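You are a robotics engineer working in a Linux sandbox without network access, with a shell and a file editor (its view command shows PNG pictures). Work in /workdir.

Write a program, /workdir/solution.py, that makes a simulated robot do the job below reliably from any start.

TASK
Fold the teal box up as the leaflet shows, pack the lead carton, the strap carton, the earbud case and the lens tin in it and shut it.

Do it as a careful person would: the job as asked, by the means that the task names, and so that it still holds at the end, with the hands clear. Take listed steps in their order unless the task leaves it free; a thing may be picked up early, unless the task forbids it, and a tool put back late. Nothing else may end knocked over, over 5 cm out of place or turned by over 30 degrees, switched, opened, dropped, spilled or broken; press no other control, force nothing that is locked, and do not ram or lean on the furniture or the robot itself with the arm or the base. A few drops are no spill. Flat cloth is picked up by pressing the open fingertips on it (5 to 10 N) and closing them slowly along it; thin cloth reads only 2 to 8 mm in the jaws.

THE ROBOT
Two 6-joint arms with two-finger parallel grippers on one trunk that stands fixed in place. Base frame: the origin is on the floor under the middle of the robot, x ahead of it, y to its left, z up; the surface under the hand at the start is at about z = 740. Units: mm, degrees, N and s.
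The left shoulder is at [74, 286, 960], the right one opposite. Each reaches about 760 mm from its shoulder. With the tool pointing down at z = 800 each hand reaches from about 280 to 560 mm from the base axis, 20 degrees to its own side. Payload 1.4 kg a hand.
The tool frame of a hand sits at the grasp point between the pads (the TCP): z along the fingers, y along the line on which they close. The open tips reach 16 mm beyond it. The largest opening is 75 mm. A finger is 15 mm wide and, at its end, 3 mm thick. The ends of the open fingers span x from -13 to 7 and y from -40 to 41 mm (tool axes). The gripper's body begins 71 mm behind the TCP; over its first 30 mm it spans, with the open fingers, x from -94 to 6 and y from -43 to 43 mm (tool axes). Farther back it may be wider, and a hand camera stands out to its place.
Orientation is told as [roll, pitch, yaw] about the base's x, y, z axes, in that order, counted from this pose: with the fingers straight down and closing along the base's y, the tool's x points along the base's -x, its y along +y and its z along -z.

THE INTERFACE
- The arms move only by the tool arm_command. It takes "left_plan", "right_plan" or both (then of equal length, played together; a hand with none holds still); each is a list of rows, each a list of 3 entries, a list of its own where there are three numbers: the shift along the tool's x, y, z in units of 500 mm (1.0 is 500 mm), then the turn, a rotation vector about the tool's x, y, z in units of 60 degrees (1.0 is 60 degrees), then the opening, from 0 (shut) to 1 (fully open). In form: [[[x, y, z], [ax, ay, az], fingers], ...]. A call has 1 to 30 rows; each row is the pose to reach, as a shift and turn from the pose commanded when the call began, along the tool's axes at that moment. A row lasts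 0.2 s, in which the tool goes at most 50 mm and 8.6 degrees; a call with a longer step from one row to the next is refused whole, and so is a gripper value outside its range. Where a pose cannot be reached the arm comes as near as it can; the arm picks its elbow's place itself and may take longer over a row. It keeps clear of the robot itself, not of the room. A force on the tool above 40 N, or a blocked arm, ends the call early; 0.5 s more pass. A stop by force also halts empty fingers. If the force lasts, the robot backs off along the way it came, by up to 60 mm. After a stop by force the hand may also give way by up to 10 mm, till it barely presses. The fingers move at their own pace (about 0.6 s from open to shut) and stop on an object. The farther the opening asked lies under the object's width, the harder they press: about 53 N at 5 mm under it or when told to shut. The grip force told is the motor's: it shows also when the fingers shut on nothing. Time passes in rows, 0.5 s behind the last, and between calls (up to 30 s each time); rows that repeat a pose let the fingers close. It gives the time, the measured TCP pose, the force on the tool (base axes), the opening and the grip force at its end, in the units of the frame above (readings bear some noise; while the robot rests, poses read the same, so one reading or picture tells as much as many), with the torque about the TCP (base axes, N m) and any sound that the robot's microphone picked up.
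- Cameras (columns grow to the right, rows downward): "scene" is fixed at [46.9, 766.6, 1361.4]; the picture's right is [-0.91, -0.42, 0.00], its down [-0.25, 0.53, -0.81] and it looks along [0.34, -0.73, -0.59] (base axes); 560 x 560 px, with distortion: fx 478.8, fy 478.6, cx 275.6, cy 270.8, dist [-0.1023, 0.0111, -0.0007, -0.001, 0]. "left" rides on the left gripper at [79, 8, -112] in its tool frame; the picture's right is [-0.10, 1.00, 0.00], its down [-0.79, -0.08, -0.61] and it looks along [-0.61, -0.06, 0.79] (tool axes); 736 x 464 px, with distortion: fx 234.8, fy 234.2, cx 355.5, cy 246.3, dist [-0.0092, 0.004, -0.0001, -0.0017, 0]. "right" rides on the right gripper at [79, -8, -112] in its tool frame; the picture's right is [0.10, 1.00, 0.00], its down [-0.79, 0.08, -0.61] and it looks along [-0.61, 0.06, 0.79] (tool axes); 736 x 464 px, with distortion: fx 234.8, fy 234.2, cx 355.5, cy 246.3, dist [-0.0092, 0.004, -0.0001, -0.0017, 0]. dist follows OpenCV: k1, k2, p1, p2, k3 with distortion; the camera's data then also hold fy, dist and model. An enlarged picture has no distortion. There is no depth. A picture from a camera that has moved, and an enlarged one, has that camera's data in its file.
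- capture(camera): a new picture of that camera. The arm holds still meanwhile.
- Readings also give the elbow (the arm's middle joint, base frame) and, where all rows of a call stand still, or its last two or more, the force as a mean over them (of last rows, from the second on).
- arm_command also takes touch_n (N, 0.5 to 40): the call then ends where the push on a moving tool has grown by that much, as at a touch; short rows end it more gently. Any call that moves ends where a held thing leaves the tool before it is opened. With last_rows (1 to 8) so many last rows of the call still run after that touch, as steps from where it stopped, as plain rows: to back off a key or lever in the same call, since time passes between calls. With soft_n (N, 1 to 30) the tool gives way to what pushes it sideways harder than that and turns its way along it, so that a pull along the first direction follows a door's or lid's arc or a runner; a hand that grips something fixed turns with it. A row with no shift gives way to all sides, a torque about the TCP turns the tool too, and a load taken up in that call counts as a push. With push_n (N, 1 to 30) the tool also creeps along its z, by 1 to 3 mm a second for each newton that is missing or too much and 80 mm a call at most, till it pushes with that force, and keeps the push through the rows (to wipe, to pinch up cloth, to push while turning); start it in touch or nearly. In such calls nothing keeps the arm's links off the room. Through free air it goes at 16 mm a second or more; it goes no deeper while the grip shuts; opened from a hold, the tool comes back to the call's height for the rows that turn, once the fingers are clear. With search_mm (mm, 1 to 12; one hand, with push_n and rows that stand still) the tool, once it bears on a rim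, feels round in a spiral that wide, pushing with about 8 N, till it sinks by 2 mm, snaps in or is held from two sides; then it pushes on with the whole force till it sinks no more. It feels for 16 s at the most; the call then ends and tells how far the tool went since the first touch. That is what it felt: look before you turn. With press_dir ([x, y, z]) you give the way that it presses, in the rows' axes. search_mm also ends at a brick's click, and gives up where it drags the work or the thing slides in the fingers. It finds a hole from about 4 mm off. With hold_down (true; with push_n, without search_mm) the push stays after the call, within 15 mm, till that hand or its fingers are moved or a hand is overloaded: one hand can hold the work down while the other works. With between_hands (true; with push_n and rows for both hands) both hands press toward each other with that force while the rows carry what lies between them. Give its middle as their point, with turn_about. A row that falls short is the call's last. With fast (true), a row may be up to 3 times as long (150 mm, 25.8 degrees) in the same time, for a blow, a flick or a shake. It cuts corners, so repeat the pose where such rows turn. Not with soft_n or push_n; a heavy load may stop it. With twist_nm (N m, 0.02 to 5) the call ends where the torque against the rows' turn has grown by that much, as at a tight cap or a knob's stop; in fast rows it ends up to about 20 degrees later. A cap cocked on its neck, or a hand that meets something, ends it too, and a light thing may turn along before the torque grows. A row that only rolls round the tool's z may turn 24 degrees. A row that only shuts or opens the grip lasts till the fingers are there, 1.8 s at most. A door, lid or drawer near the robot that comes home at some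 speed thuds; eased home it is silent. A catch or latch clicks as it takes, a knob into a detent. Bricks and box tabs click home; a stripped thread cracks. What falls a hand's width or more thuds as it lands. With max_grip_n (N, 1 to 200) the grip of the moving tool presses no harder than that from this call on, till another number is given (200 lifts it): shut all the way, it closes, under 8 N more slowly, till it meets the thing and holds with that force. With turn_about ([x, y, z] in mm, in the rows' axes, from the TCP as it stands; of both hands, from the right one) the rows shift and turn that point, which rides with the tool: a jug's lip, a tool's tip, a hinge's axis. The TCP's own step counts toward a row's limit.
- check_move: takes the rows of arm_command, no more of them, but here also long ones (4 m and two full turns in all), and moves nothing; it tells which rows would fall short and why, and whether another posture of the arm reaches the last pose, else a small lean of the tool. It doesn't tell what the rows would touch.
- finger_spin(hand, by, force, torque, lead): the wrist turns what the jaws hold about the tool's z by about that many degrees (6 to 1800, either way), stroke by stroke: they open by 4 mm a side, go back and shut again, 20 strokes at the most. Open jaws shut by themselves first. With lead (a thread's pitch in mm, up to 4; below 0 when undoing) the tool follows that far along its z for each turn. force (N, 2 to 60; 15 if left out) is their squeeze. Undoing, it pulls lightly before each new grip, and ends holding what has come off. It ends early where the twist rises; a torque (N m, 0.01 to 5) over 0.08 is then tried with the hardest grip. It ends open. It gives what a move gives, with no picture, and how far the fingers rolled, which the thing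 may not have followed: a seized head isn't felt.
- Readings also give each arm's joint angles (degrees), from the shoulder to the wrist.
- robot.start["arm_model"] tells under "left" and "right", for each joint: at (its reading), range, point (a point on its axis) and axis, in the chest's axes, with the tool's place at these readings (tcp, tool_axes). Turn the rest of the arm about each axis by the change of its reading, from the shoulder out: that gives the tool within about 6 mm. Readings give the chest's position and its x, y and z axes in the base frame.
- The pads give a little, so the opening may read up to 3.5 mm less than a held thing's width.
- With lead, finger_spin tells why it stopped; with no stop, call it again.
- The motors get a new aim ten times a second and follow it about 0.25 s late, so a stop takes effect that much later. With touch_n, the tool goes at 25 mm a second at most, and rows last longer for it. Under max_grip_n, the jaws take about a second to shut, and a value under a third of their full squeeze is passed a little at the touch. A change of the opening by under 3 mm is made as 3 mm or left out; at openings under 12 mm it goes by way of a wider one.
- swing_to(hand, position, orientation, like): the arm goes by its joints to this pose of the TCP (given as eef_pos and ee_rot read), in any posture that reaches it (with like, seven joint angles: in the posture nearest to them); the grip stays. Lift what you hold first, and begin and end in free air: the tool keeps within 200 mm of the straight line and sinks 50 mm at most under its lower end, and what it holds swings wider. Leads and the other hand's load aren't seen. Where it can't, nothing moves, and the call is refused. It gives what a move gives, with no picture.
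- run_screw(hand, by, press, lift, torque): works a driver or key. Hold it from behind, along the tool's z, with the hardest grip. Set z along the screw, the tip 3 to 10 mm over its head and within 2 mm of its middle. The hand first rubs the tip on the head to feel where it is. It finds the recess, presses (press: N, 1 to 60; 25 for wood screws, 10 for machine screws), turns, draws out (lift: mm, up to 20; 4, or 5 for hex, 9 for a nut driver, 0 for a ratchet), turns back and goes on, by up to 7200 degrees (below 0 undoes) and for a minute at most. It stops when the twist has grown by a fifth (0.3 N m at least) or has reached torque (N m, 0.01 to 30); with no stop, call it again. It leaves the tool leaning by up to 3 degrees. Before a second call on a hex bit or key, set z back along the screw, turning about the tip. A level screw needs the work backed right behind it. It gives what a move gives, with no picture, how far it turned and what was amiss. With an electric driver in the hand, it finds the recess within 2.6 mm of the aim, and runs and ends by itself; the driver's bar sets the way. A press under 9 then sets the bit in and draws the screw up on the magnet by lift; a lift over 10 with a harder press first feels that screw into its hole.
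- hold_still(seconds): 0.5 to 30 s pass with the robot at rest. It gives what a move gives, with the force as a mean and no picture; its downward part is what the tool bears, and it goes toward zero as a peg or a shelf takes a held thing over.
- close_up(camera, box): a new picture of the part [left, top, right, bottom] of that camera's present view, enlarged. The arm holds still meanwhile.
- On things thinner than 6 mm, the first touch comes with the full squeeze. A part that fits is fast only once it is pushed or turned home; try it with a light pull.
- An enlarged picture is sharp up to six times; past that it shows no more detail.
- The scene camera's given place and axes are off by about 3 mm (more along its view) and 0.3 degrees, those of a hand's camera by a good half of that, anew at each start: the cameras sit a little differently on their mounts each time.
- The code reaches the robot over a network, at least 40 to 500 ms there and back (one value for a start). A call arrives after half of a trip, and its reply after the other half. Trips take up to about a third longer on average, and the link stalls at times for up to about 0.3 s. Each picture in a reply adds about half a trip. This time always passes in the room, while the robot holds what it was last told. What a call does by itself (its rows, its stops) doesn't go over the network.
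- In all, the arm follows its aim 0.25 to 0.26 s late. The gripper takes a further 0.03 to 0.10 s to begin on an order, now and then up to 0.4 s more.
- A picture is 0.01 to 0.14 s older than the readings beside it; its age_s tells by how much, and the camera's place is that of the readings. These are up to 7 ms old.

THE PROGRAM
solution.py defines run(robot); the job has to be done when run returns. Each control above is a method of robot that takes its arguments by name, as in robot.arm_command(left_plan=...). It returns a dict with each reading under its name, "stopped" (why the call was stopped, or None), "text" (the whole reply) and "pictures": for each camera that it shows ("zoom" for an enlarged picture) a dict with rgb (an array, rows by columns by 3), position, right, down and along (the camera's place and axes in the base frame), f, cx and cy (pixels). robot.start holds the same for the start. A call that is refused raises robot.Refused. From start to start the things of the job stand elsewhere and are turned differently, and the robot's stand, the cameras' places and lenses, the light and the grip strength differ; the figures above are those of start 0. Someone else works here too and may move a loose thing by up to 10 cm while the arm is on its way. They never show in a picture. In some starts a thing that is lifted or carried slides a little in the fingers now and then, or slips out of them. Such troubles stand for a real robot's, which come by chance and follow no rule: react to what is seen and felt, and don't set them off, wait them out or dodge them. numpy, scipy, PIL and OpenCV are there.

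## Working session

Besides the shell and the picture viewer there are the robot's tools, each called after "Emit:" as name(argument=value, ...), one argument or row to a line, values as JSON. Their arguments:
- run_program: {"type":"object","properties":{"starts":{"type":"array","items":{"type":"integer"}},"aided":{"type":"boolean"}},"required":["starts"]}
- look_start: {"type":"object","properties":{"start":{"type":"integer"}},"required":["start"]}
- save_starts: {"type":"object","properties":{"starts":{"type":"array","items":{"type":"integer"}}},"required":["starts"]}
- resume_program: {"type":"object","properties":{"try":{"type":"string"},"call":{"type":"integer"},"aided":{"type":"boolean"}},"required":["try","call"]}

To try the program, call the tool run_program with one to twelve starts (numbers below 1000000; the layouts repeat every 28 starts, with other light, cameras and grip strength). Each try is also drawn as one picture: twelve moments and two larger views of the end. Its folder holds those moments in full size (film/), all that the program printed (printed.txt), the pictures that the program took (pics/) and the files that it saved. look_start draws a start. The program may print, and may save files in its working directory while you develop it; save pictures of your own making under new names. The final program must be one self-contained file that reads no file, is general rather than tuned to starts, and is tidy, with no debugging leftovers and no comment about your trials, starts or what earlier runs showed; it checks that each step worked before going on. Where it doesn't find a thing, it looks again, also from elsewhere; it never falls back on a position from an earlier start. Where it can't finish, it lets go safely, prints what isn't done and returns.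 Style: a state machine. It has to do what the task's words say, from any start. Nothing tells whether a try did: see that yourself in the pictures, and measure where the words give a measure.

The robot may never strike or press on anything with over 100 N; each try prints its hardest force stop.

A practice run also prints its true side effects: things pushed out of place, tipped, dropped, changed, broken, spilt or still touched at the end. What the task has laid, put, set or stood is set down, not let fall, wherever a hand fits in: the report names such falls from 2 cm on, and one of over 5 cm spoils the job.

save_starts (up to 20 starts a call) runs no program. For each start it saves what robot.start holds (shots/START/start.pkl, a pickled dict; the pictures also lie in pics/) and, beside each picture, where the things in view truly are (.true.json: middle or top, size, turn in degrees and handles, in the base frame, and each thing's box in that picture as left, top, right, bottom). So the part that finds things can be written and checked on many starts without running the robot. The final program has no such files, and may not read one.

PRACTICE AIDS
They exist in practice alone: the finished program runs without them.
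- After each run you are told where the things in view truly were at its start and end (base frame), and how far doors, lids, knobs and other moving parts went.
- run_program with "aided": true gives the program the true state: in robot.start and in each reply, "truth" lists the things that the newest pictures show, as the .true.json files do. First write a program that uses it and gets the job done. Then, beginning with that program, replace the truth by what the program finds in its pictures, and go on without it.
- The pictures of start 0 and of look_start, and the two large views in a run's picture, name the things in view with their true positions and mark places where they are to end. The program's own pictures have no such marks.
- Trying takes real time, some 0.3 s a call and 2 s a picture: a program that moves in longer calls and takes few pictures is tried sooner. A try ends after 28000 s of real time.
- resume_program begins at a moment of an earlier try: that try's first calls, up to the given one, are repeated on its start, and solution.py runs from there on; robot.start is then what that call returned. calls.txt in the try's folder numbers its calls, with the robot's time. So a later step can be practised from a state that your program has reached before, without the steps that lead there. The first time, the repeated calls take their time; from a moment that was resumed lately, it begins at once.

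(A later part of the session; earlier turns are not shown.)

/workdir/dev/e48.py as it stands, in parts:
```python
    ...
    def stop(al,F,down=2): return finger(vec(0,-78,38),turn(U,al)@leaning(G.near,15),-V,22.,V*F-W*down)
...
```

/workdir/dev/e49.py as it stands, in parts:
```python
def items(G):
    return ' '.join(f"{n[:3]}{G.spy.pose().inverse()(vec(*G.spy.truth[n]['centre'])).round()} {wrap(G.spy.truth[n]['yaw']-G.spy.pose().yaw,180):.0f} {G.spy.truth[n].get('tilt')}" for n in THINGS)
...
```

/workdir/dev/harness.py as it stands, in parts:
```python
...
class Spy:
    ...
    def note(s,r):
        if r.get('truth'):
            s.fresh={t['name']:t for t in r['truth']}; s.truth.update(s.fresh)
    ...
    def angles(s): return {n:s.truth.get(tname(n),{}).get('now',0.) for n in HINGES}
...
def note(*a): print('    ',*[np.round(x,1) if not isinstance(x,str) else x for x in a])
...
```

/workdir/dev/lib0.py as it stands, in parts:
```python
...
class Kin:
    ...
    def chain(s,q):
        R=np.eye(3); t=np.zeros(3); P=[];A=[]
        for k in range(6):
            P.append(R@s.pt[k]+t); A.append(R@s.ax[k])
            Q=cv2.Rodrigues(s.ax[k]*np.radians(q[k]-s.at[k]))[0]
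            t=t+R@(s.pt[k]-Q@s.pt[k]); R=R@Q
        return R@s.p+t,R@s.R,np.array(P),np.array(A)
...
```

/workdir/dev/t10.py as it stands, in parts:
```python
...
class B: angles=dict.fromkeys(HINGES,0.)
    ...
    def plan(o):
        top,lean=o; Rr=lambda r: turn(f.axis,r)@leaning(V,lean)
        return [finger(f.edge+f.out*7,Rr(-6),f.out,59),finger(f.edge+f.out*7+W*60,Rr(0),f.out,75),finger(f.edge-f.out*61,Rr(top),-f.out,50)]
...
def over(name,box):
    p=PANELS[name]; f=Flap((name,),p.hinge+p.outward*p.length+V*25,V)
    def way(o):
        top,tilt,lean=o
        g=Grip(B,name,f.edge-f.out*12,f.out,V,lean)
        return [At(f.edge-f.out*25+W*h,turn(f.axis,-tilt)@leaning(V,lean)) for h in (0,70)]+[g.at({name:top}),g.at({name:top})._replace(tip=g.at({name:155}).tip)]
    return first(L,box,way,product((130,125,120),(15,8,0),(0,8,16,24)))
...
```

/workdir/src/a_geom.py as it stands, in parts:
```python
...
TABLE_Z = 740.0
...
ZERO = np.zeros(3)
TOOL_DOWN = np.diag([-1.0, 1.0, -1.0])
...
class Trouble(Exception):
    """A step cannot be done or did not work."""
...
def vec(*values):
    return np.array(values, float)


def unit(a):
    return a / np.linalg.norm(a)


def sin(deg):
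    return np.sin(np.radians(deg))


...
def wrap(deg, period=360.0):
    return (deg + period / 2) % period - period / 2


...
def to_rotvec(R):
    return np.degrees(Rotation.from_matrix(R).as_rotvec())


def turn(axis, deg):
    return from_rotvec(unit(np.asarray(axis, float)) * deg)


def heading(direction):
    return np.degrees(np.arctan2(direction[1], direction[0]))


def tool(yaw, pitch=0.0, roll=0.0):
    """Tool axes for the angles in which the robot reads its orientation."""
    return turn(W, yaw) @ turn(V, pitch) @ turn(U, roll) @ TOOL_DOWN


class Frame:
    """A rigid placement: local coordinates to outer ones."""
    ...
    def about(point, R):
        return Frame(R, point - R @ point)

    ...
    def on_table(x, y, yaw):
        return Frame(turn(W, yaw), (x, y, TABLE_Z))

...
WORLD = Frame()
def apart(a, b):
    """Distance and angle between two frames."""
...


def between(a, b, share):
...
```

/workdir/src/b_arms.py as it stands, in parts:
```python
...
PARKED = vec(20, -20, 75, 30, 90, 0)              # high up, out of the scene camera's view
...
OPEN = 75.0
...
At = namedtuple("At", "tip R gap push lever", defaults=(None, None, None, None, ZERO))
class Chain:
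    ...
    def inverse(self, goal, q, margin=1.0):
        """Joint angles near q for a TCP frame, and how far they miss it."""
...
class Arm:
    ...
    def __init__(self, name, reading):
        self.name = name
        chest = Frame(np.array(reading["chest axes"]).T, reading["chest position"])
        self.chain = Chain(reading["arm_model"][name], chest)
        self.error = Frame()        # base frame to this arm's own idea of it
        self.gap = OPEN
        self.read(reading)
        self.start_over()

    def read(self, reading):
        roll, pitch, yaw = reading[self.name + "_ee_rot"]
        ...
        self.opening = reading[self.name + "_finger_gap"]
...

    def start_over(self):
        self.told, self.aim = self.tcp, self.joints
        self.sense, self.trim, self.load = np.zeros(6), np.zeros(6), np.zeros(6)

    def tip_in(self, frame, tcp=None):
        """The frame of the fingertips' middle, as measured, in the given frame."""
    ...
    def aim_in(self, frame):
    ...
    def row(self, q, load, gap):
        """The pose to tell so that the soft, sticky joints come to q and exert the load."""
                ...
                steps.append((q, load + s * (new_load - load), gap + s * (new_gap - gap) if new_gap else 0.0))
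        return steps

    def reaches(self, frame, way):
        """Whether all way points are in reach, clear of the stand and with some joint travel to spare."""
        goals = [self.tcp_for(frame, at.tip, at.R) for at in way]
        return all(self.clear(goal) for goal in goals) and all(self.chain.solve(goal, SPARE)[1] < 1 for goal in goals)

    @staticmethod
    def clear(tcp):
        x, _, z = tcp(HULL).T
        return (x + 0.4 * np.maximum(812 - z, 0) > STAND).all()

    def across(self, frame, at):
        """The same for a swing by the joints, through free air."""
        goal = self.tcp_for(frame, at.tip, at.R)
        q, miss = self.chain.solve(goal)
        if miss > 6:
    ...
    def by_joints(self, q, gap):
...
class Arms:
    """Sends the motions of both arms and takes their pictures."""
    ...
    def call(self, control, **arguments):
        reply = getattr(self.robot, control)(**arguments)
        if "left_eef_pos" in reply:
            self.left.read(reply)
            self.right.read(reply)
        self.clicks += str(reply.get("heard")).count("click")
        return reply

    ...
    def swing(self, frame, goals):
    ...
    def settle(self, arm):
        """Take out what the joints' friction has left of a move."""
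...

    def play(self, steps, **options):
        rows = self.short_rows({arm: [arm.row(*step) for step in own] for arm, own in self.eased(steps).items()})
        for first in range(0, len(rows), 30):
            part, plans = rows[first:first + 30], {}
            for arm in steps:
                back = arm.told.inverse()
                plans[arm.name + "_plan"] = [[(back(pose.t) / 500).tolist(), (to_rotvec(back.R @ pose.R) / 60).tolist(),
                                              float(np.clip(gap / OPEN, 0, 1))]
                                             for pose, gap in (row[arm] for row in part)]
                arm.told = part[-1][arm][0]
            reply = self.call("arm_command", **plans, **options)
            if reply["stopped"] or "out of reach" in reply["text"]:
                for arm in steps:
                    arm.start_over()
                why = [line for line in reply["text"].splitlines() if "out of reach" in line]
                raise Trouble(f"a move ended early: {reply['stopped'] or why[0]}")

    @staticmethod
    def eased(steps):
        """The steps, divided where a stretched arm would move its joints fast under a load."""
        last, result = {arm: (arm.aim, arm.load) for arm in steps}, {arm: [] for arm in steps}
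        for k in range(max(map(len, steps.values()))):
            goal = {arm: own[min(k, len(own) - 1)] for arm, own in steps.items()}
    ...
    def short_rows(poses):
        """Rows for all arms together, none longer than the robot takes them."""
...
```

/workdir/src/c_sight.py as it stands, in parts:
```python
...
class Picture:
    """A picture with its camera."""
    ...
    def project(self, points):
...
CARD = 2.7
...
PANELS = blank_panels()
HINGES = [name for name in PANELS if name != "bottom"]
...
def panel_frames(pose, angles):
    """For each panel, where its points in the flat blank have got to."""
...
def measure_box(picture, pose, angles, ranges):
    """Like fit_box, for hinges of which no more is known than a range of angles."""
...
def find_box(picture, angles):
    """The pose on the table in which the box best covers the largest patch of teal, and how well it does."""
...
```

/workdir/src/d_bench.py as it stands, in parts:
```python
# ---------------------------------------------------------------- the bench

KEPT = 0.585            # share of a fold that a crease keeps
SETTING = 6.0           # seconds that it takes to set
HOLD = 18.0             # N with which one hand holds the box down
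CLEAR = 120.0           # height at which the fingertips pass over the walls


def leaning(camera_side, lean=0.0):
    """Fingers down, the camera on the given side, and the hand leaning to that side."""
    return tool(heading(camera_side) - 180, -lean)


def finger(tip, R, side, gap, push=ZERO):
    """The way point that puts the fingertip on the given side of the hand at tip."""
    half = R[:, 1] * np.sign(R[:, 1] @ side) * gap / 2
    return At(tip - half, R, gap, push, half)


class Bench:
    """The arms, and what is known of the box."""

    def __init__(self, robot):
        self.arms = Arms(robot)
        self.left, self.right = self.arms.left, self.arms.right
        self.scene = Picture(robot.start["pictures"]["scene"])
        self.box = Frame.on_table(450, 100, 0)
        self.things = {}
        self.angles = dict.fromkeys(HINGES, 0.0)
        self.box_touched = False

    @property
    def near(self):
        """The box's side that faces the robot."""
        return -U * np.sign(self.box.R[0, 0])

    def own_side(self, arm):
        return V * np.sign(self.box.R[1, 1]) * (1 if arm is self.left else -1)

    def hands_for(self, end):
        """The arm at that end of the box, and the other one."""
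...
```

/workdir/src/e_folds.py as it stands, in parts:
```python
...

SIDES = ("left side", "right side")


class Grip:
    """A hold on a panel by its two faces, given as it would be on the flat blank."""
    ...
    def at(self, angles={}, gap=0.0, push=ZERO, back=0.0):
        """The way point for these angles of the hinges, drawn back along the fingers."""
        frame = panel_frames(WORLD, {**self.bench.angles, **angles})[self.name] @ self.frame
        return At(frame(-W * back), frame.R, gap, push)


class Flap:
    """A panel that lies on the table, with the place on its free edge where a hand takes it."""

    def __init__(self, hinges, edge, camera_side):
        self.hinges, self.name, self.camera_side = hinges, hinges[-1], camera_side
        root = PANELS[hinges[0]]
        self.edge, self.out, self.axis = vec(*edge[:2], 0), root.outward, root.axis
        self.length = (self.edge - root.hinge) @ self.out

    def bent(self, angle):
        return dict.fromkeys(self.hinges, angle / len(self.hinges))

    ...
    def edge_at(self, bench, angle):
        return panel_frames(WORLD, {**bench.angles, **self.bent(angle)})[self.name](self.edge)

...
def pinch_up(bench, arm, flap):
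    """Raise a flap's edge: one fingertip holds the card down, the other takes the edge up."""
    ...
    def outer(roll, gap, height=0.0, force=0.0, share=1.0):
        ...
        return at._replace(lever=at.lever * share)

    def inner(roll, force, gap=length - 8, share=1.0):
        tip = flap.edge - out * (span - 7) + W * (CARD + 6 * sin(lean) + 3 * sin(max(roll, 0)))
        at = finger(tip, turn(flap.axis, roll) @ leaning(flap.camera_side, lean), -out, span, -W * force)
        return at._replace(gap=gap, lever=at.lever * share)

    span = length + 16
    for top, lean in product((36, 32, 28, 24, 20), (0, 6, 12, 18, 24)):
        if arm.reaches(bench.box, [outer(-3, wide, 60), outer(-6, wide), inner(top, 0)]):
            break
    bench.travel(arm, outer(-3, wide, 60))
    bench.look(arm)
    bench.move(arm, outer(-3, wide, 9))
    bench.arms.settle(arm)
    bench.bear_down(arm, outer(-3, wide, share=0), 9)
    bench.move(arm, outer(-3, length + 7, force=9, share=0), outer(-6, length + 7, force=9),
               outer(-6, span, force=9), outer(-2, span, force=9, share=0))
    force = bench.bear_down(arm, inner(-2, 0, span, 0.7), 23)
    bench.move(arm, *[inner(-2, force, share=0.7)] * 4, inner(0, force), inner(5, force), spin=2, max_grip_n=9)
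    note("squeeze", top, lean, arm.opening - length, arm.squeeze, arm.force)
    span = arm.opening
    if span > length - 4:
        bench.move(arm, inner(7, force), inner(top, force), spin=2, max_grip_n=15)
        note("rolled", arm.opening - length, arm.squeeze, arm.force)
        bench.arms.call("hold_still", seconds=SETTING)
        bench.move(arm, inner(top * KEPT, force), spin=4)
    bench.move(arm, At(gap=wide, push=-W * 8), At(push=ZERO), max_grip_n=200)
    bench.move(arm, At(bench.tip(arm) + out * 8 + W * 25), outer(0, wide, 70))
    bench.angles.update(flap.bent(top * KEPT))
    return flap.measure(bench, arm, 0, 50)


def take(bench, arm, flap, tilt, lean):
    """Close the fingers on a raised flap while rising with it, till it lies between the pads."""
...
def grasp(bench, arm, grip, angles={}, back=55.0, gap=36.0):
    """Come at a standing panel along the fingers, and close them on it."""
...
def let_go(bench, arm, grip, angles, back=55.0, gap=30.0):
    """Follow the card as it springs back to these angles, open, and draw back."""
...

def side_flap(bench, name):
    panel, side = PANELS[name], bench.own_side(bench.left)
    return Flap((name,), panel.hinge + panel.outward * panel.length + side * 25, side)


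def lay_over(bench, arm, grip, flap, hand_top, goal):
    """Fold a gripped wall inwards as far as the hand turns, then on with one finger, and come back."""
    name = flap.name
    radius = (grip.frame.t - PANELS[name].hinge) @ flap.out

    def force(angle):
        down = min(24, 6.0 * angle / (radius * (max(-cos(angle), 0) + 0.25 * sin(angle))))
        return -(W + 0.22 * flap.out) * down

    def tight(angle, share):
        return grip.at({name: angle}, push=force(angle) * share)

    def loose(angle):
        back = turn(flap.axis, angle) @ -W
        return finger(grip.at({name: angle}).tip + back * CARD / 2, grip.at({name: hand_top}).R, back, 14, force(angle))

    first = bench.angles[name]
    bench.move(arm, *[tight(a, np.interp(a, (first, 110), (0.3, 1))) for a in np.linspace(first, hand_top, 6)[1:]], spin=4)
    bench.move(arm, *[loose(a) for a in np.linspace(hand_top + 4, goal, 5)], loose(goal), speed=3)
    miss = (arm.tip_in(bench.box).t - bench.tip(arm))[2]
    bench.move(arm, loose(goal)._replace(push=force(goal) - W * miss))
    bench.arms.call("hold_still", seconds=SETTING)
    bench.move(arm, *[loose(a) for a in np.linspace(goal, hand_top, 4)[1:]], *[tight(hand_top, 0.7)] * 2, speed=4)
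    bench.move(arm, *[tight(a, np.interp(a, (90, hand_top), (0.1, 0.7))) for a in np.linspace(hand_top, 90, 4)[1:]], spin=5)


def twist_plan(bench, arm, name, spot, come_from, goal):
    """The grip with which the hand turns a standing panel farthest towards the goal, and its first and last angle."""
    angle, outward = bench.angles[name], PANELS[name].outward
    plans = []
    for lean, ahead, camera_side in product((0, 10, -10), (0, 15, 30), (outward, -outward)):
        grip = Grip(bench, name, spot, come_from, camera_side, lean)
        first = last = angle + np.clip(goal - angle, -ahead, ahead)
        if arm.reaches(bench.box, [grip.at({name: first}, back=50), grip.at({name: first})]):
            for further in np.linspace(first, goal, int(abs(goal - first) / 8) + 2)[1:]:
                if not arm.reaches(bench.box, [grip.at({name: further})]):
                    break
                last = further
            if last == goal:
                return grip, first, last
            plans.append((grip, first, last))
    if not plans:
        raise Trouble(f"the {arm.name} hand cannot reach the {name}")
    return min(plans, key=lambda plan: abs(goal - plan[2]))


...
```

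```bash
cd /workdir; cp -r src tmp/src_old; python3 - <<'E'
p='src/b_arms.py'; s=open(p).read()
s=s.replace('''        reply = getattr(self.robot, control)(**arguments)
''','''        try:
            reply = getattr(self.robot, control)(**arguments)
        except self.robot.Refused as refusal:
            raise Trouble(f"the robot refused: {refusal}") from None
''')
a=s.index('    def play(self, steps'); b=s.index('    @staticmethod\n    def eased')
s=s[:a]+'''    def play(self, steps, **options):
        rows = self.short_rows({arm: [arm.row(*step) for step in own] for arm, own in self.eased(steps).items()})
        for first in range(0, len(rows), 30):
            part, plans = rows[first:first + 30], {}
            for arm in steps:
                back = arm.told.inverse()
                plans[arm.name + "_plan"] = [[(back(pose.t) / 500).tolist(), (to_rotvec(back.R @ pose.R) / 60).tolist(),
                                              float(np.clip(gap / OPEN, 0, 1))]
                                             for pose, gap in (row[arm] for row in part)]
            reply = self.call("arm_command", **plans, **options)
            why = reply["stopped"] or next((line for line in reply["text"].splitlines() if "out of reach" in line), None)
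            for arm in steps:
                arm.told = arm.tcp if why else part[-1][arm][0]
            if why:
                raise Trouble(f"a move ended early: {why}")

    def anchor(self, arm):
        """Tell the arm its pose outright, so that both agree on it after a move that ended early."""
        roll, pitch, yaw = Rotation.from_matrix(arm.told.R @ TOOL_DOWN).as_euler("xyz", degrees=True)
        self.call("swing_to", hand=arm.name, position=arm.told.t.tolist(), orientation=[roll, pitch, yaw])

'''+s[b:]
s=s.replace('''        self.read(reading)
        self.start_over()
''','''        self.read(reading)
        self.told = self.tcp
        self.start_over()
''').replace("        self.told, self.aim = self.tcp, self.joints\n","        self.aim = self.joints\n")
open(p,'w').write(s)

open('src/d_bench.py','w').write('''# ---------------------------------------------------------------- the bench

KEPT = 0.585            # share of a fold that a crease keeps
SETTING = 6.0           # seconds that it takes to set
CLEAR = 120.0           # height at which the fingertips pass over the walls
GRIND = 0.45            # friction of the card on the table


def leaning(camera_side, lean=0.0):
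    """Fingers down, the camera on the given side, and the hand leaning to that side."""
    return tool(heading(camera_side) - 180, -lean)


def finger(tip, R, side, gap, push=ZERO):
    """The way point that puts the fingertip on the given side of the hand at tip."""
    half = R[:, 1] * np.sign(R[:, 1] @ side) * gap / 2
    return At(tip - half, R, gap, push, half)


def drawn_back(at, length):
    return at._replace(tip=at.tip - at.R[:, 2] * length)


class Bench:
    """The arms, and what is known of the table, the box and the things."""

    def __init__(self, robot):
        self.arms = Arms(robot)
        self.left, self.right = self.arms.left, self.arms.right
        self.scene = Picture(robot.start["pictures"]["scene"])
        self.edge = None            # x of the table's near edge
        self.box = Frame(t=W * TABLE_Z)
        self.box_touched = False
        self.angles = dict.fromkeys(HINGES, 0.0)
        self.things = {}
        self.packed = set()

    def panel(self, name, **angles):
        """Where a panel is in the box's frame, with these hinges at other angles."""
        return panel_frames(WORLD, {**self.angles, **angles})[name]

    def in_box(self, at):
        """A way point of the base frame, in the box's frame."""
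        return at._replace(tip=self.box.inverse()(at.tip), R=self.box.R.T @ at.R)

    def tip(self, arm):
        return arm.aim_in(self.box).t

    def own_side(self, arm):
        return V * np.sign(self.box.R[1, 1]) * (1 if arm is self.left else -1)

    def choose(self, arm, plan, options):
        """The first option for which the arm reaches all of the plan's way points."""
        for option in options:
            if arm.reaches(self.box, plan(option)):
                return option
        raise Trouble(f"the {arm.name} hand cannot reach the place")

    # ---- moving

    def move(self, arm, *way, **options):
        self.arms.move(self.box, {arm: way}, **options)

    def wait(self, seconds=SETTING):
        self.arms.call("hold_still", seconds=seconds)

    def drawn_in(self, arm, at):
        """The way point, moved towards the shoulder or away from it as far as the arm needs."""
        home = unit((self.box.inverse()(arm.chain.points[0]) - at.tip) * (1, 1, 0))
        shift = self.choose(arm, lambda shift: [at._replace(tip=at.tip + home * shift)],
                            (0, 15, -15, 30, -30, 45, -45, 60, 80, 100))
        return at._replace(tip=at.tip + home * shift)

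    def rise(self, arm, height=CLEAR):
        now = arm.aim_in(self.box)
        if now.t[2] < height - 10:
            self.move(arm, At(push=ZERO), self.drawn_in(arm, At(now.t + W * (height - now.t[2]), now.R)), speed=25)

    def travel(self, arm, at, height=CLEAR):
        """Up, over and down to a way point."""
        self.rise(arm, height)
        above = at._replace(tip=at.tip + W * max(height - at.tip[2], 0))
        self.arms.swing(self.box, {arm: self.drawn_in(arm, above)})
        self.move(arm, at)

    def park(self, *arms):
        for arm in arms:
            self.rise(arm)
        steps = {arm: arm.by_joints(PARKED, arm.gap) for arm in arms if np.abs(arm.aim - PARKED).max() > 1}
        if steps:
            self.arms.play(steps)

    def let_all_go(self):
        """Open both hands where they are, draw them back and park them."""
        for arm in (self.right, self.left):
            arm.start_over()
            now = arm.aim_in(self.box)
            if arm.opening > 25 and arm.squeeze > 10:
                self.attempt(self.move, arm, At(now.t * (1, 1, 0) + W * 8), speed=8)
            if arm.opening > 0.5:
                self.attempt(self.move, arm, *[At(gap=min(OPEN, arm.opening + 22))] * 4, max_grip_n=200)
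            now = arm.aim_in(self.box)
            if now.t[2] < 260:
                self.attempt(self.move, arm, drawn_back(At(now.t + W * 8, now.R), 50), speed=12)
                self.attempt(self.rise, arm, 230)
            self.attempt(self.arms.play, {arm: arm.by_joints(PARKED, arm.gap)})
            self.attempt(self.arms.anchor, arm)

    def attempt(self, action, *arguments, **options):
        try:
            action(*arguments, **options)
        except Trouble:
            self.left.start_over()
            self.right.start_over()

    # ---- looking

    def overview(self, middle, reach):
        """An enlarged picture of the scene camera that takes in a part of the table."""
        self.park(self.left, self.right)
        corners = self.scene.project(middle + vec(*reach) * list(product((-1, 1), (-1, 1), (0, 1))))
        low, high = np.maximum(corners.min(0), 0), np.minimum(corners.max(0), self.scene.width)
        half = (high - low).max() / 2
        centre = np.clip((low + high) / 2, half, self.scene.width - half)
        return self.arms.picture("scene", [*(centre - half), *(centre + half)])

    def locate(self, ranges={}):
        """Find the box afresh, and the angles of the hinges given, with the scene camera."""
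        self.park(self.left, self.right)
        self.scene = self.arms.picture("scene")
        pose, merit = find_box(self.scene, self.angles)
        if merit < 0.4:
            raise Trouble("the box is not to be seen")
        picture = self.overview(pose(V * 50), (170, 240, 60))
        fit = measure_box(picture, pose, self.angles, ranges)
        note("located", merit * 100, fit.share * 100, fit.pose.t, fit.pose.yaw, [fit.angles[name] for name in ranges])
        self.box, self.box_touched, self.angles = Frame.on_table(*fit.pose.t[:2], fit.pose.yaw), False, fit.angles
        self.left.error = self.right.error = WORLD

    def look(self, arm, ranges={}):
        """Find the box, and the angles of the hinges given, in a picture of that hand."""
        fit = measure_box(self.arms.picture(arm.name), arm.error @ self.box, self.angles, ranges)
        if fit.matched < 40 or fit.share < 0.5:
            raise Trouble(f"the {arm.name} hand does not see the box as expected")
        if self.box_touched:
            seen = arm.error.inverse() @ fit.pose
            self.box, self.box_touched = Frame.on_table(*seen.t[:2], seen.yaw), False
        arm.error, self.angles = fit.pose @ self.box.inverse(), fit.angles

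    # ---- holding and shifting the box

    @staticmethod
    def check_grip(arm, thickness=CARD):
        if not -2.0 < arm.opening - thickness < 3.5 or arm.opening < 1:
            raise Trouble(f"the {arm.name} hand has not got the card between its pads")

    def bear_down(self, arm, at, force):
        """Press with that force where the hand stands; the readings correct the first guess."""
        self.move(arm, at._replace(push=-W * force * 0.8), speed=4)
        force = force * 0.8 + np.clip(force - arm.force[2], -8, 8)
        self.move(arm, At(push=-W * force, lever=at.lever))
        self.box_touched = True
        return force

    def press_on(self, arm, at, force):
        """Come down on the card along the fingers, and press; returns the force told."""
        self.travel(arm, drawn_back(at, 90), 100)
        self.look(arm)
        self.move(arm, at._replace(tip=at.tip + W * 12))
        self.move(arm, at, speed=4)
        return self.bear_down(arm, at, force)

    def hold(self, arm, spot, force, leans=(22, 27, 32, 16, 10)):
        """Hold the box down at a spot with the shut fingers; returns the force told."""
        def way(lean):
            at = At(spot + W * (CARD + 6 * sin(lean)), leaning(self.own_side(arm), lean), 0.0)
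            return at, drawn_back(at, 90)

        return self.press_on(arm, way(self.choose(arm, way, leans))[0], force)

    def against(self, arm, way, holder, force, **options):
        """Lead one hand along the way while the holder takes up its push."""
        counter = [At(push=-W * force - 0.5 * at.push * (1, 1, 0)) for at in way]
        self.arms.move(self.box, {arm: way, holder: counter}, **options)
        self.box_touched = True

    def slide(self, arm, goal):
        """Slide and turn the box towards a pose, with both fingertips on its bottom."""
        start = self.box
        home = heading(start.inverse()(arm.chain.points[0])) - wrap(goal.yaw - start.yaw) / 2
        flat = max(self.angles.values()) < 30

        def way(option):
            nearer, lean, bearing = option
            side = turn(W, home + bearing) @ U
            on = Frame(leaning(side, lean), side * nearer + W * (CARD + 6 * sin(lean)))
            stops = [start.inverse() @ between(start, goal, share) @ on for share in (0, 0.5, 1)]
            return [At(stop.t + W * height, stop.R, 70.0) for height in (0, 80) for stop in stops]

        on = way(self.choose(arm, way, product((0, 45) if flat else (0,), (10, 20, 0, 28), (0, 25, -25, 50, -50))))[0]
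        force = self.press_on(arm, on, 14)
        start, held = self.box, arm.tip_in(self.box)
        distance, angle = apart(start, goal)
        count = int(max(distance / 40, angle / 14)) + 1
        drag = (goal.t - start.t) / (distance + angle) * GRIND * 14
        for share in [*np.arange(1, count + 1) / count, 1]:
            self.box = between(start, goal, share)
            self.move(arm, on._replace(push=self.box.R.T @ drag - W * force), speed=12, spin=4)
            force += np.clip(14 - arm.force[2], -6, 6) * 0.7
            now = self.box @ arm.tip_in(self.box) @ held.inverse()
            drag += (self.box.t - now.t) * (1, 1, 0) * 0.12
        self.box = Frame.on_table(*now.t[:2], now.yaw)
        self.move(arm, on._replace(push=-W * force), At(push=ZERO))
        self.rise(arm, 90)
        self.look(arm)

    def bring(self, x, y, yaw):
        """Have the box stand at this pose, with the hands free."""
        goal = Frame.on_table(x, y, yaw)
        for _ in range(4):
            distance, angle = apart(self.box, goal)
            note("bring", self.box.t, self.box.yaw, goal.t, goal.yaw)
            if distance < 14 and angle < 5:
                return
            arm, idle = (self.left, self.right) if self.box.t[1] + y > -40 else (self.right, self.left)
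            self.park(idle)
            self.slide(arm, between(self.box, goal, min(1, 70 / (angle + 1e-3))))
            self.locate()
        raise Trouble("the box does not slide to its place")
''')

p='src/e_folds.py'; s=open(p).read()
s=s.replace('''SIDES = ("left side", "right side")

''','''NEAR = -U               # the box's side that faces the robot while it is folded

''')
s=s.replace('''        frame = panel_frames(WORLD, {**self.bench.angles, **angles})[self.name] @ self.frame''','''        frame = self.bench.panel(self.name, **angles) @ self.frame''')
s=s.replace('''    def __init__(self, hinges, edge, camera_side):
        self.hinges, self.name, self.camera_side = hinges, hinges[-1], camera_side
        root = PANELS[hinges[0]]''','''    def __init__(self, hinges, edge, camera_side):
        self.hinges, self.name, self.camera_side = hinges, list(hinges)[-1], camera_side   # hinges: shares of a bend
        root = PANELS[list(hinges)[0]]''')
s=s.replace("        return dict.fromkeys(self.hinges, angle / len(self.hinges))","        return {name: angle * share for name, share in self.hinges.items()}")
s=s.replace("panel_frames(WORLD, {**bench.angles, **self.bent(angle)})[self.name](self.edge)","bench.panel(self.name, **self.bent(angle))(self.edge)")
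s=s.replace('bench.arms.call("hold_still", seconds=SETTING)','bench.wait()')
s=s.replace('''    for top, lean in product((36, 32, 28, 24, 20), (0, 6, 12, 18, 24)):
        if arm.reaches(bench.box, [outer(-3, wide, 60), outer(-6, wide), inner(top, 0)]):
            break
''','''    for top, lean in product((36, 32, 28, 24, 20), (0, 6, 12, 18, 24)):
        if arm.reaches(bench.box, [outer(-3, wide, 60), outer(-6, wide), inner(top, 0)]):
            break
    else:
        raise Trouble(f"the {arm.name} hand cannot reach the edge of the {flap.name}")
''')
a=s.index('def side_flap('); b=s.index('def lay_over(')
s=s[:a]+'''def get_hold_of(bench, arm, flap):
    """Raise a flap's edge till a finger can get under it."""
    for _ in range(6):
        if flap.angle(bench) >= 11:
            return
        pinch_up(bench, arm, flap)
    raise Trouble(f"the edge of the {flap.name} does not come up")


'''+s[b:]
a=s.index('def twist_plan('); 
s=s[:a]+'''def fold_side(bench, name):
    """Stand a side wall up."""
    arm, wall = bench.left, PANELS[name]
    ears = [name.replace("side", end + " ear") for end in ("front", "back")]
    flap = Flap({name: 1.0}, wall.hinge + wall.outward * wall.length + V * 25, V)

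    def way(option):
        hand_top, tilt, lean = option
        R = turn(flap.axis, -tilt) @ leaning(V, lean)
        return [At(flap.edge - flap.out * 25 + W * height, R) for height in (0, 70)] + [
            Grip(bench, name, flap.edge - flap.out * 10, flap.out, V, lean).at({name: hand_top})]

    if bench.angles[name] < 76:
        x, y, yaw = STANCES[name](bench.edge)
        bench.bring(x, y, yaw)
        get_hold_of(bench, arm, flap)
        hand_top, tilt, lean = bench.choose(arm, way, product((135, 130, 125, 120), (15, 0), (0, 8, 16, 24)))
        note("side", hand_top, tilt, lean)
        grip = take(bench, arm, flap, tilt, lean)
        lay_over(bench, arm, grip, flap, hand_top, 155)
        let_go(bench, arm, grip, {name: 90, **dict.fromkeys(ears, -20)})
        bench.look(arm, {name: (50, 110), **dict.fromkeys(ears, (-40, 10))})
    if bench.angles[name] < 76:
        raise Trouble(f"the {name} wall does not stand")


def twist_plan(bench, arm, name, spot, come_from, goal):
    """The grip with which the hand turns a standing panel farthest towards the goal, and its first and last angle."""
    angle, outward = bench.angles[name], PANELS[name].outward
    plans = []
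    for lean, ahead, camera_side in product((0, 10, -10), (0, 15, 30), (outward, -outward)):
        grip = Grip(bench, name, spot, come_from, camera_side, lean)
        first = last = angle + np.clip(goal - angle, -ahead, ahead)
        if arm.reaches(bench.box, [grip.at({name: first}, back=50), grip.at({name: first})]):
            for further in np.linspace(first, goal, int(abs(goal - first) / 8) + 2)[1:]:
                if not arm.reaches(bench.box, [grip.at({name: further})]):
                    break
                last = further
            if last == goal:
                return grip, first, last
            plans.append((grip, first, last))
    if not plans:
        raise Trouble(f"the {arm.name} hand cannot reach the {name}")
    return min(plans, key=lambda plan: abs(goal - plan[2]))


def twist(bench, arm, grip, first, last):
    """Turn a gripped panel on its crease, let the crease set, and let the panel go."""
    name, rest = grip.name, max(last * KEPT, first)
    note(name, first, last)
    bench.move(arm, *[grip.at({name: angle}) for angle in np.linspace(first, last, 12)], grip.at({name: last}))
    bench.wait()
    bench.move(arm, *[grip.at({name: angle}) for angle in np.linspace(last, rest, 6)])
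    let_go(bench, arm, grip, {name: rest}, back=50)


def fold_ears(bench, end):
    """Turn the two ears at one end inwards; the other hand holds the box."""
    arm, holder, spot = (bench.right, bench.left, V * 200) if end == "front" else (bench.left, bench.right, -V * 160)
    bench.bring(*STANCES[end + " ears"](bench.edge))
    bench.park(arm)
    bench.hold(holder, spot, 12)
    for name in (f"left {end} ear", f"right {end} ear"):
        ear, side = PANELS[name], PANELS[PANELS[name].parent]
        for _ in range(3):
            if bench.angles[name] < 76:
                place = side.hinge + side.outward * 26 + ear.outward * 110
                grip, first, last = twist_plan(bench, arm, name, place, side.outward, 150)
                grasp(bench, arm, grip, {name: first}, back=50)
                twist(bench, arm, grip, first, last)
                bench.look(arm, {name: (-30, 120)})
        if bench.angles[name] < 76:
            raise Trouble(f"the {name} does not stay turned in")


def raise_front(bench):
    """Fold the front wall up by the edge of its roll-over."""
    arm, holder = bench.right, bench.left
    flap = Flap({"top": 0.2, "inner": 0.8}, vec(0, -187.5), NEAR)

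    def hinges(front, slope):
        return {"front": front, **flap.bent(slope - front)}

    def way(option):
        top, lean = option
        R = turn(flap.axis, -15) @ leaning(NEAR, lean)
        return [At(flap.edge - flap.out * 25 + W * height, R) for height in (0, 70)] + [
            Grip(bench, "inner", flap.edge - flap.out * 12, flap.out, NEAR, lean).at(hinges(90, top))]

    def at(front, slope, push, down):
        point = grip.at(hinges(front, slope), push=V * push - W * down)
        return point._replace(lever=bench.panel("front", front=front)(PANELS["top"].hinge) - point.tip)

    if bench.angles["front"] < 30:
        bench.bring(*STANCES["front"](bench.edge))
        bench.park(holder)
        get_hold_of(bench, arm, flap)
        force = bench.hold(holder, V * 110, 20, leans=(30, 35, 25, 20))
        top, lean = bench.choose(arm, way, product((110, 105, 100, 95), (0, 8, 16, 24)))
        note("front", top, lean)
        grip = take(bench, arm, flap, 15, lean)
        up = [at(a, np.interp(a, (0, 45), (75, top)), np.interp(a, (0, 35), (0, 6)), 4) for a in range(9, 91, 9)]
        bench.against(arm, up, holder, force, speed=4, spin=3)
        bench.wait(5)
        down = [at(a, top - (90 - a) * 0.6, np.interp(a, (53, 90), (0, 4)), 2) for a in (80, 70, 60, 53)]
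        bench.against(arm, down, holder, force, speed=5, spin=4)
        let_go(bench, arm, grip, hinges(53, top - 22))
        bench.look(arm, {"front": (10, 90), "inner": (-20, 70)})
    if bench.angles["front"] < 30:
        raise Trouble("the front wall does not stay up")


# front wall, its top, inner wall, the finger's distance from the crease, the hand's tilt, its opening, its push
ROLL = ((62, 6, 40, 38, 20, 56, 1.5), (75, 8, 50, 38, 20, 56, 3), (83, 11, 62, 38, 20, 56, 3), (88, 15, 75, 38, 20, 56, 4),
        (90, 15, 95, 38, 15, 52, 5), (90, 15, 110, 39, 8, 46, 6), (90, 18, 125, 41, 0, 40, 6))


def lock_front(bench):
    """Roll the inner wall over the ears, and press the double wall down till its tabs click home."""
    arm, holder, along = bench.right, bench.left, NEAR * 65

    def rolling(front, top, inner, radius, tilt, gap, push, off=0.0):
        frame = bench.panel("inner", front=front, top=top, inner=inner)
        return finger(frame(along + V * (-136.3 - radius) - W * (off + 1.5)), turn(U, tilt) @ leaning(NEAR, -10),
                      V, gap, frame.R[:, 2] * push)

    def astride_wall(v, height, gap, push, lever=ZERO):
        return At(along + vec(0, v, height), R, gap, -W * push, lever)

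    R = leaning(NEAR, -25)
    if not holder.load.any():
        bench.bring(*STANCES["front"](bench.edge))
        bench.park(arm)
        bench.hold(holder, V * 110, 20, leans=(30, 35, 25, 20))
    now = [bench.angles[name] for name in ("front", "top", "inner")]
    clicks = bench.arms.clicks
    bench.travel(arm, rolling(*now, 60, 20, 56, 0, 15))
    bench.look(arm)
    bench.move(arm, rolling(*now, 38, 20, 56, 0, 12))
    bench.arms.settle(arm)
    bench.move(arm, rolling(*now, 38, 20, 56, 0), *[rolling(*np.maximum(now, stop[:3]), *stop[3:]) for stop in ROLL],
               speed=5, spin=3)
    bench.box_touched = True
    bench.move(arm, astride_wall(-66, 26, 30.0, 5), *[astride_wall(-73.4, 26, 0.0, 0)] * 5, speed=4)
    note("pinched", arm.opening)
    bench.wait(3)
    bench.move(arm, *[At(gap=13.0)] * 3)
    bench.move(arm, *[astride_wall(-73.4, 15, 13.0, push, R @ vec(-85, 0, -87)) for push in (10, 20, 30) for _ in range(4)], speed=3)
    for _ in range(5):
        note("press", arm.tip_in(bench.box).t, arm.force, arm.opening, bench.arms.clicks - clicks)
        if bench.arms.clicks < clicks + 2:
            bench.move(arm, *[At(gap=0.0)] * 5)
            bench.move(arm, *[At(gap=13.0)] * 5)
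    bench.move(arm, astride_wall(-73.4, 22, 13.0, 0), At(gap=26.0), At(), astride_wall(-73.4, 90, 26.0, 0))
    bench.angles.update(front=90, top=85, inner=95)
    if bench.arms.clicks < 2:
        raise Trouble("the front wall's tabs have not clicked home")
    bench.angles.update({name: 89 for name in HINGES if "side" in name or "front ear" in name})


def on_front(gap=0.0, lean=15, along=0.0):
    """The way point for a hold on the locked front wall."""
    return At(vec(along, -73.4, 26), leaning(NEAR, lean), gap, ZERO)


def take_front(bench, arm, at):
    bench.travel(arm, drawn_back(at._replace(gap=40.0), 70))
    bench.look(arm)
    bench.move(arm, drawn_back(at._replace(gap=40.0), 45), at._replace(gap=40.0))
    bench.arms.settle(arm)
    bench.move(arm, *[at] * 4)
    bench.box_touched = True
    bench.check_grip(arm, 9.0)


def leave_front(bench, arm, at):
    bench.move(arm, at, at._replace(gap=40.0), At(), At(), drawn_back(at._replace(gap=40.0), 70))


def present(bench, x, y, yaw):
    """Have the right hand hold the box by its front wall, at this pose."""
    arm, goal = bench.right, Frame.on_table(x, y, yaw)
    if not arm.load.any():
        take_front(bench, arm, on_front())
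    held = Frame(on_front().R, on_front().tip)
    steps = [bench.box.inverse() @ between(bench.box, goal, share) @ held for share in np.linspace(0, 1, 7)[1:]]
    bench.move(arm, *[At(step.t, step.R, push=ZERO) for step in steps], speed=12, spin=4)
    bench.box, bench.box_touched = goal, False
    bench.arms.settle(arm)
    bench.move(arm, At(push=-W * 10))
    bench.check_grip(arm, 9.0)


def crease_back(bench):
    """Tip the tray over the back wall's crease, so that the lid comes off the table."""
    arm, hinge = bench.left, PANELS["back"].hinge

    def tipped(at, angle, push=0.0):
        frame = Frame.about(hinge, turn(U, -angle)) @ Frame(at.R, at.tip)
        return At(frame.t, frame.R, at.gap, -W * push, hinge - frame.t)

    def way(option):
        at = on_front(0.0, *option)
        return drawn_back(at, 70), at, tipped(at, 40), tipped(at, 80)

    if bench.angles["back"] < 20:
        bench.bring(*STANCES["back"](bench.edge))
        bench.park(bench.right)
        at = on_front(0.0, *bench.choose(arm, way, product((15, 20, 25, 10), (-20, -40))))
        take_front(bench, arm, at)
        bench.move(arm, *[tipped(at, a, 1 + a * 0.11) for a in range(8, 81, 8)], speed=12, spin=4)
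        bench.wait()
        bench.move(arm, *[tipped(at, a, max(0, (a - 45) / 4)) for a in range(70, -1, -10)], speed=14, spin=5)
        leave_front(bench, arm, at)
        bench.angles["back"] = 33
        bench.look(arm, {"back": (0, 60), "lid": (-20, 20)})
    if bench.angles["back"] < 20:
        raise Trouble("the lid does not come off the table")


def behind_lid(bench, back, lid, distance, slope, push=0.0, off=0.0):
    """The way point for the shut fingertips on the lid's outside, that far from its crease."""
    frame = bench.panel("lid", back=back, lid=lid)
    return At(frame(vec(0, 129.7 + distance, -3 - off)), turn(U, slope - 90) @ leaning(NEAR, 30), 0.0, frame.R[:, 2] * push)


def go_behind_lid(bench, distance):
    """Bring the left hand's fingertips close behind the lid."""
    def near():
        return behind_lid(bench, bench.angles["back"], bench.angles["lid"], distance, 21, off=16)

    arm, back, lid = bench.left, bench.angles["back"], bench.angles["lid"]
    away = drawn_back(near(), 165 - distance / 2)
    bench.travel(arm, bench.drawn_in(arm, away._replace(tip=away.tip + V * 20)), 210)
    bench.look(arm, {"back": (back - 14, back + 14)})
    bench.move(arm, drawn_back(near(), 60), near())


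def raise_back(bench):
    """Stand the back wall up by the lid, and let its crease set."""
    arm = bench.left
    bench.park(arm)
    present(bench, *STANCES["lid"](bench.edge))
    go_behind_lid(bench, 120)
    back, lid = bench.angles["back"], bench.angles["lid"]
    way = [(back, lid, 120, 21, 0), (50, 5, 110, 22, 1), (70, 15, 80, 25, 2), (80, 21, 60, 28, 3), (90, 26, 48, 30, 3.5)]
    bench.move(arm, *[behind_lid(bench, *stop) for stop in way], speed=10)
    bench.wait()
    way = [(70, 20, 70, 25, 1), (50, 15, 100, 22, 0), (35, 8, 120, 21, 0)]
    bench.move(arm, *[behind_lid(bench, *stop) for stop in way], speed=14)
    bench.move(arm, drawn_back(behind_lid(bench, *way[-1]), 100))
    bench.angles.update(back=44, lid=10)
    bench.look(arm, {"back": (20, 65)})
    bench.rise(arm, 250)
    if bench.angles["back"] < 35:
        raise Trouble("the back wall has not come up")


def take_lid_edge(bench, grip, angles):
    """Close the left hand on a panel that hangs on the lid."""
    arm, back, lid = bench.left, bench.angles["back"], bench.angles["lid"]
    bench.arms.swing(bench.box, {arm: bench.drawn_in(arm, grip.at(angles, 44.0, back=110))})
    bench.look(arm, {"back": (back - 16, back + 16), "lid": (lid - 16, lid + 16)})
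    bench.move(arm, grip.at(angles, 44.0, back=45), grip.at(angles, 44.0))
    bench.arms.settle(arm)
    bench.move(arm, *[grip.at(angles)] * 4)
    bench.check_grip(arm)


def fold_wing(bench, name):
    """Turn one of the lid's wings in, so far that it will slip inside the side wall."""
    arm = bench.left
    for _ in range(3):
        if bench.angles[name] < 82:
            present(bench, *STANCES[name](bench.edge))
            grip, first, last = twist_plan(bench, arm, name, PANELS[name].outward * 120 + V * 238, V, 152)
            take_lid_edge(bench, grip, {name: first})
            twist(bench, arm, grip, first, last)
            bench.move(arm, bench.drawn_in(arm, grip.at(gap=30.0, back=110)))
            bench.look(arm, {name: (20, 120)})
    if bench.angles[name] < 82:
        raise Trouble(f"the {name} does not stay turned in")


def fold_flap(bench):
    """Crease the lid's flap so far only that it will still press on the inner wall."""
    arm = bench.left
    if bench.angles["flap"] < 45:
        present(bench, *STANCES["lid"](bench.edge))
        grip = Grip(bench, "flap", vec(0, 300), V, NEAR, 20)
        take_lid_edge(bench, grip, {})
        names = "back", "lid", "flap"
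        first, last, rest = vec(*[bench.angles[name] for name in names]), vec(22, 3, 104), vec(34, 9, 57)
        bench.move(arm, *[grip.at(dict(zip(names, stop))) for stop in np.linspace(first, last, 7)[1:]], speed=15)
        bench.wait(5)
        bench.move(arm, *[grip.at(dict(zip(names, stop))) for stop in np.linspace(last, rest, 4)[1:]])
        let_go(bench, arm, grip, dict(zip(names, rest)), back=40, gap=36.0)
        bench.move(arm, At(bench.tip(arm) + vec(-30, 70, 30), turn(U, -45) @ grip.at().R))
        bench.locate_after = True
    bench.park(arm)
    if bench.right.load.any():
        leave_front(bench, bench.right, on_front())
    bench.locate({"back": (15, 55), "flap": (0, 90)})
    if bench.angles["flap"] < 45:
        raise Trouble("the lid's flap is not creased")
'''
s=s.replace("        bench.locate_after = True\n","")
s=s.replace('''NEAR = -U               # the box's side that faces the robot while it is folded
''','''NEAR = -U               # the box's side that faces the robot while it is folded

# Where the box stands for each step (x, y, turn), for a table's edge at the x given.
STANCES = {
    "left side": lambda edge: (max(390, edge + 182), 160, 0),
    "right side": lambda edge: (max(375, edge + 85), 150, 30),
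    "front ears": lambda edge: (max(370, edge + 45), 60, -15),
    "back ears": lambda edge: (max(370, edge + 45), 60, -15),
    "front": lambda edge: (max(375, edge + 60), 15, -8),
    "back": lambda edge: (max(375, edge + 60), 15, -8),
    "lid": lambda edge: (420, -40, 0),
    "left wing": lambda edge: (495, -45, 25),
    "right wing": lambda edge: (440, -30, 32),
}
''')
s=s.replace('''        x, y, yaw = STANCES[name](bench.edge)
        bench.bring(x, y, yaw)
''','''        bench.bring(*STANCES[name](bench.edge))
''')
open(p,'w').write(s)
E
```

```text
(no output)
```

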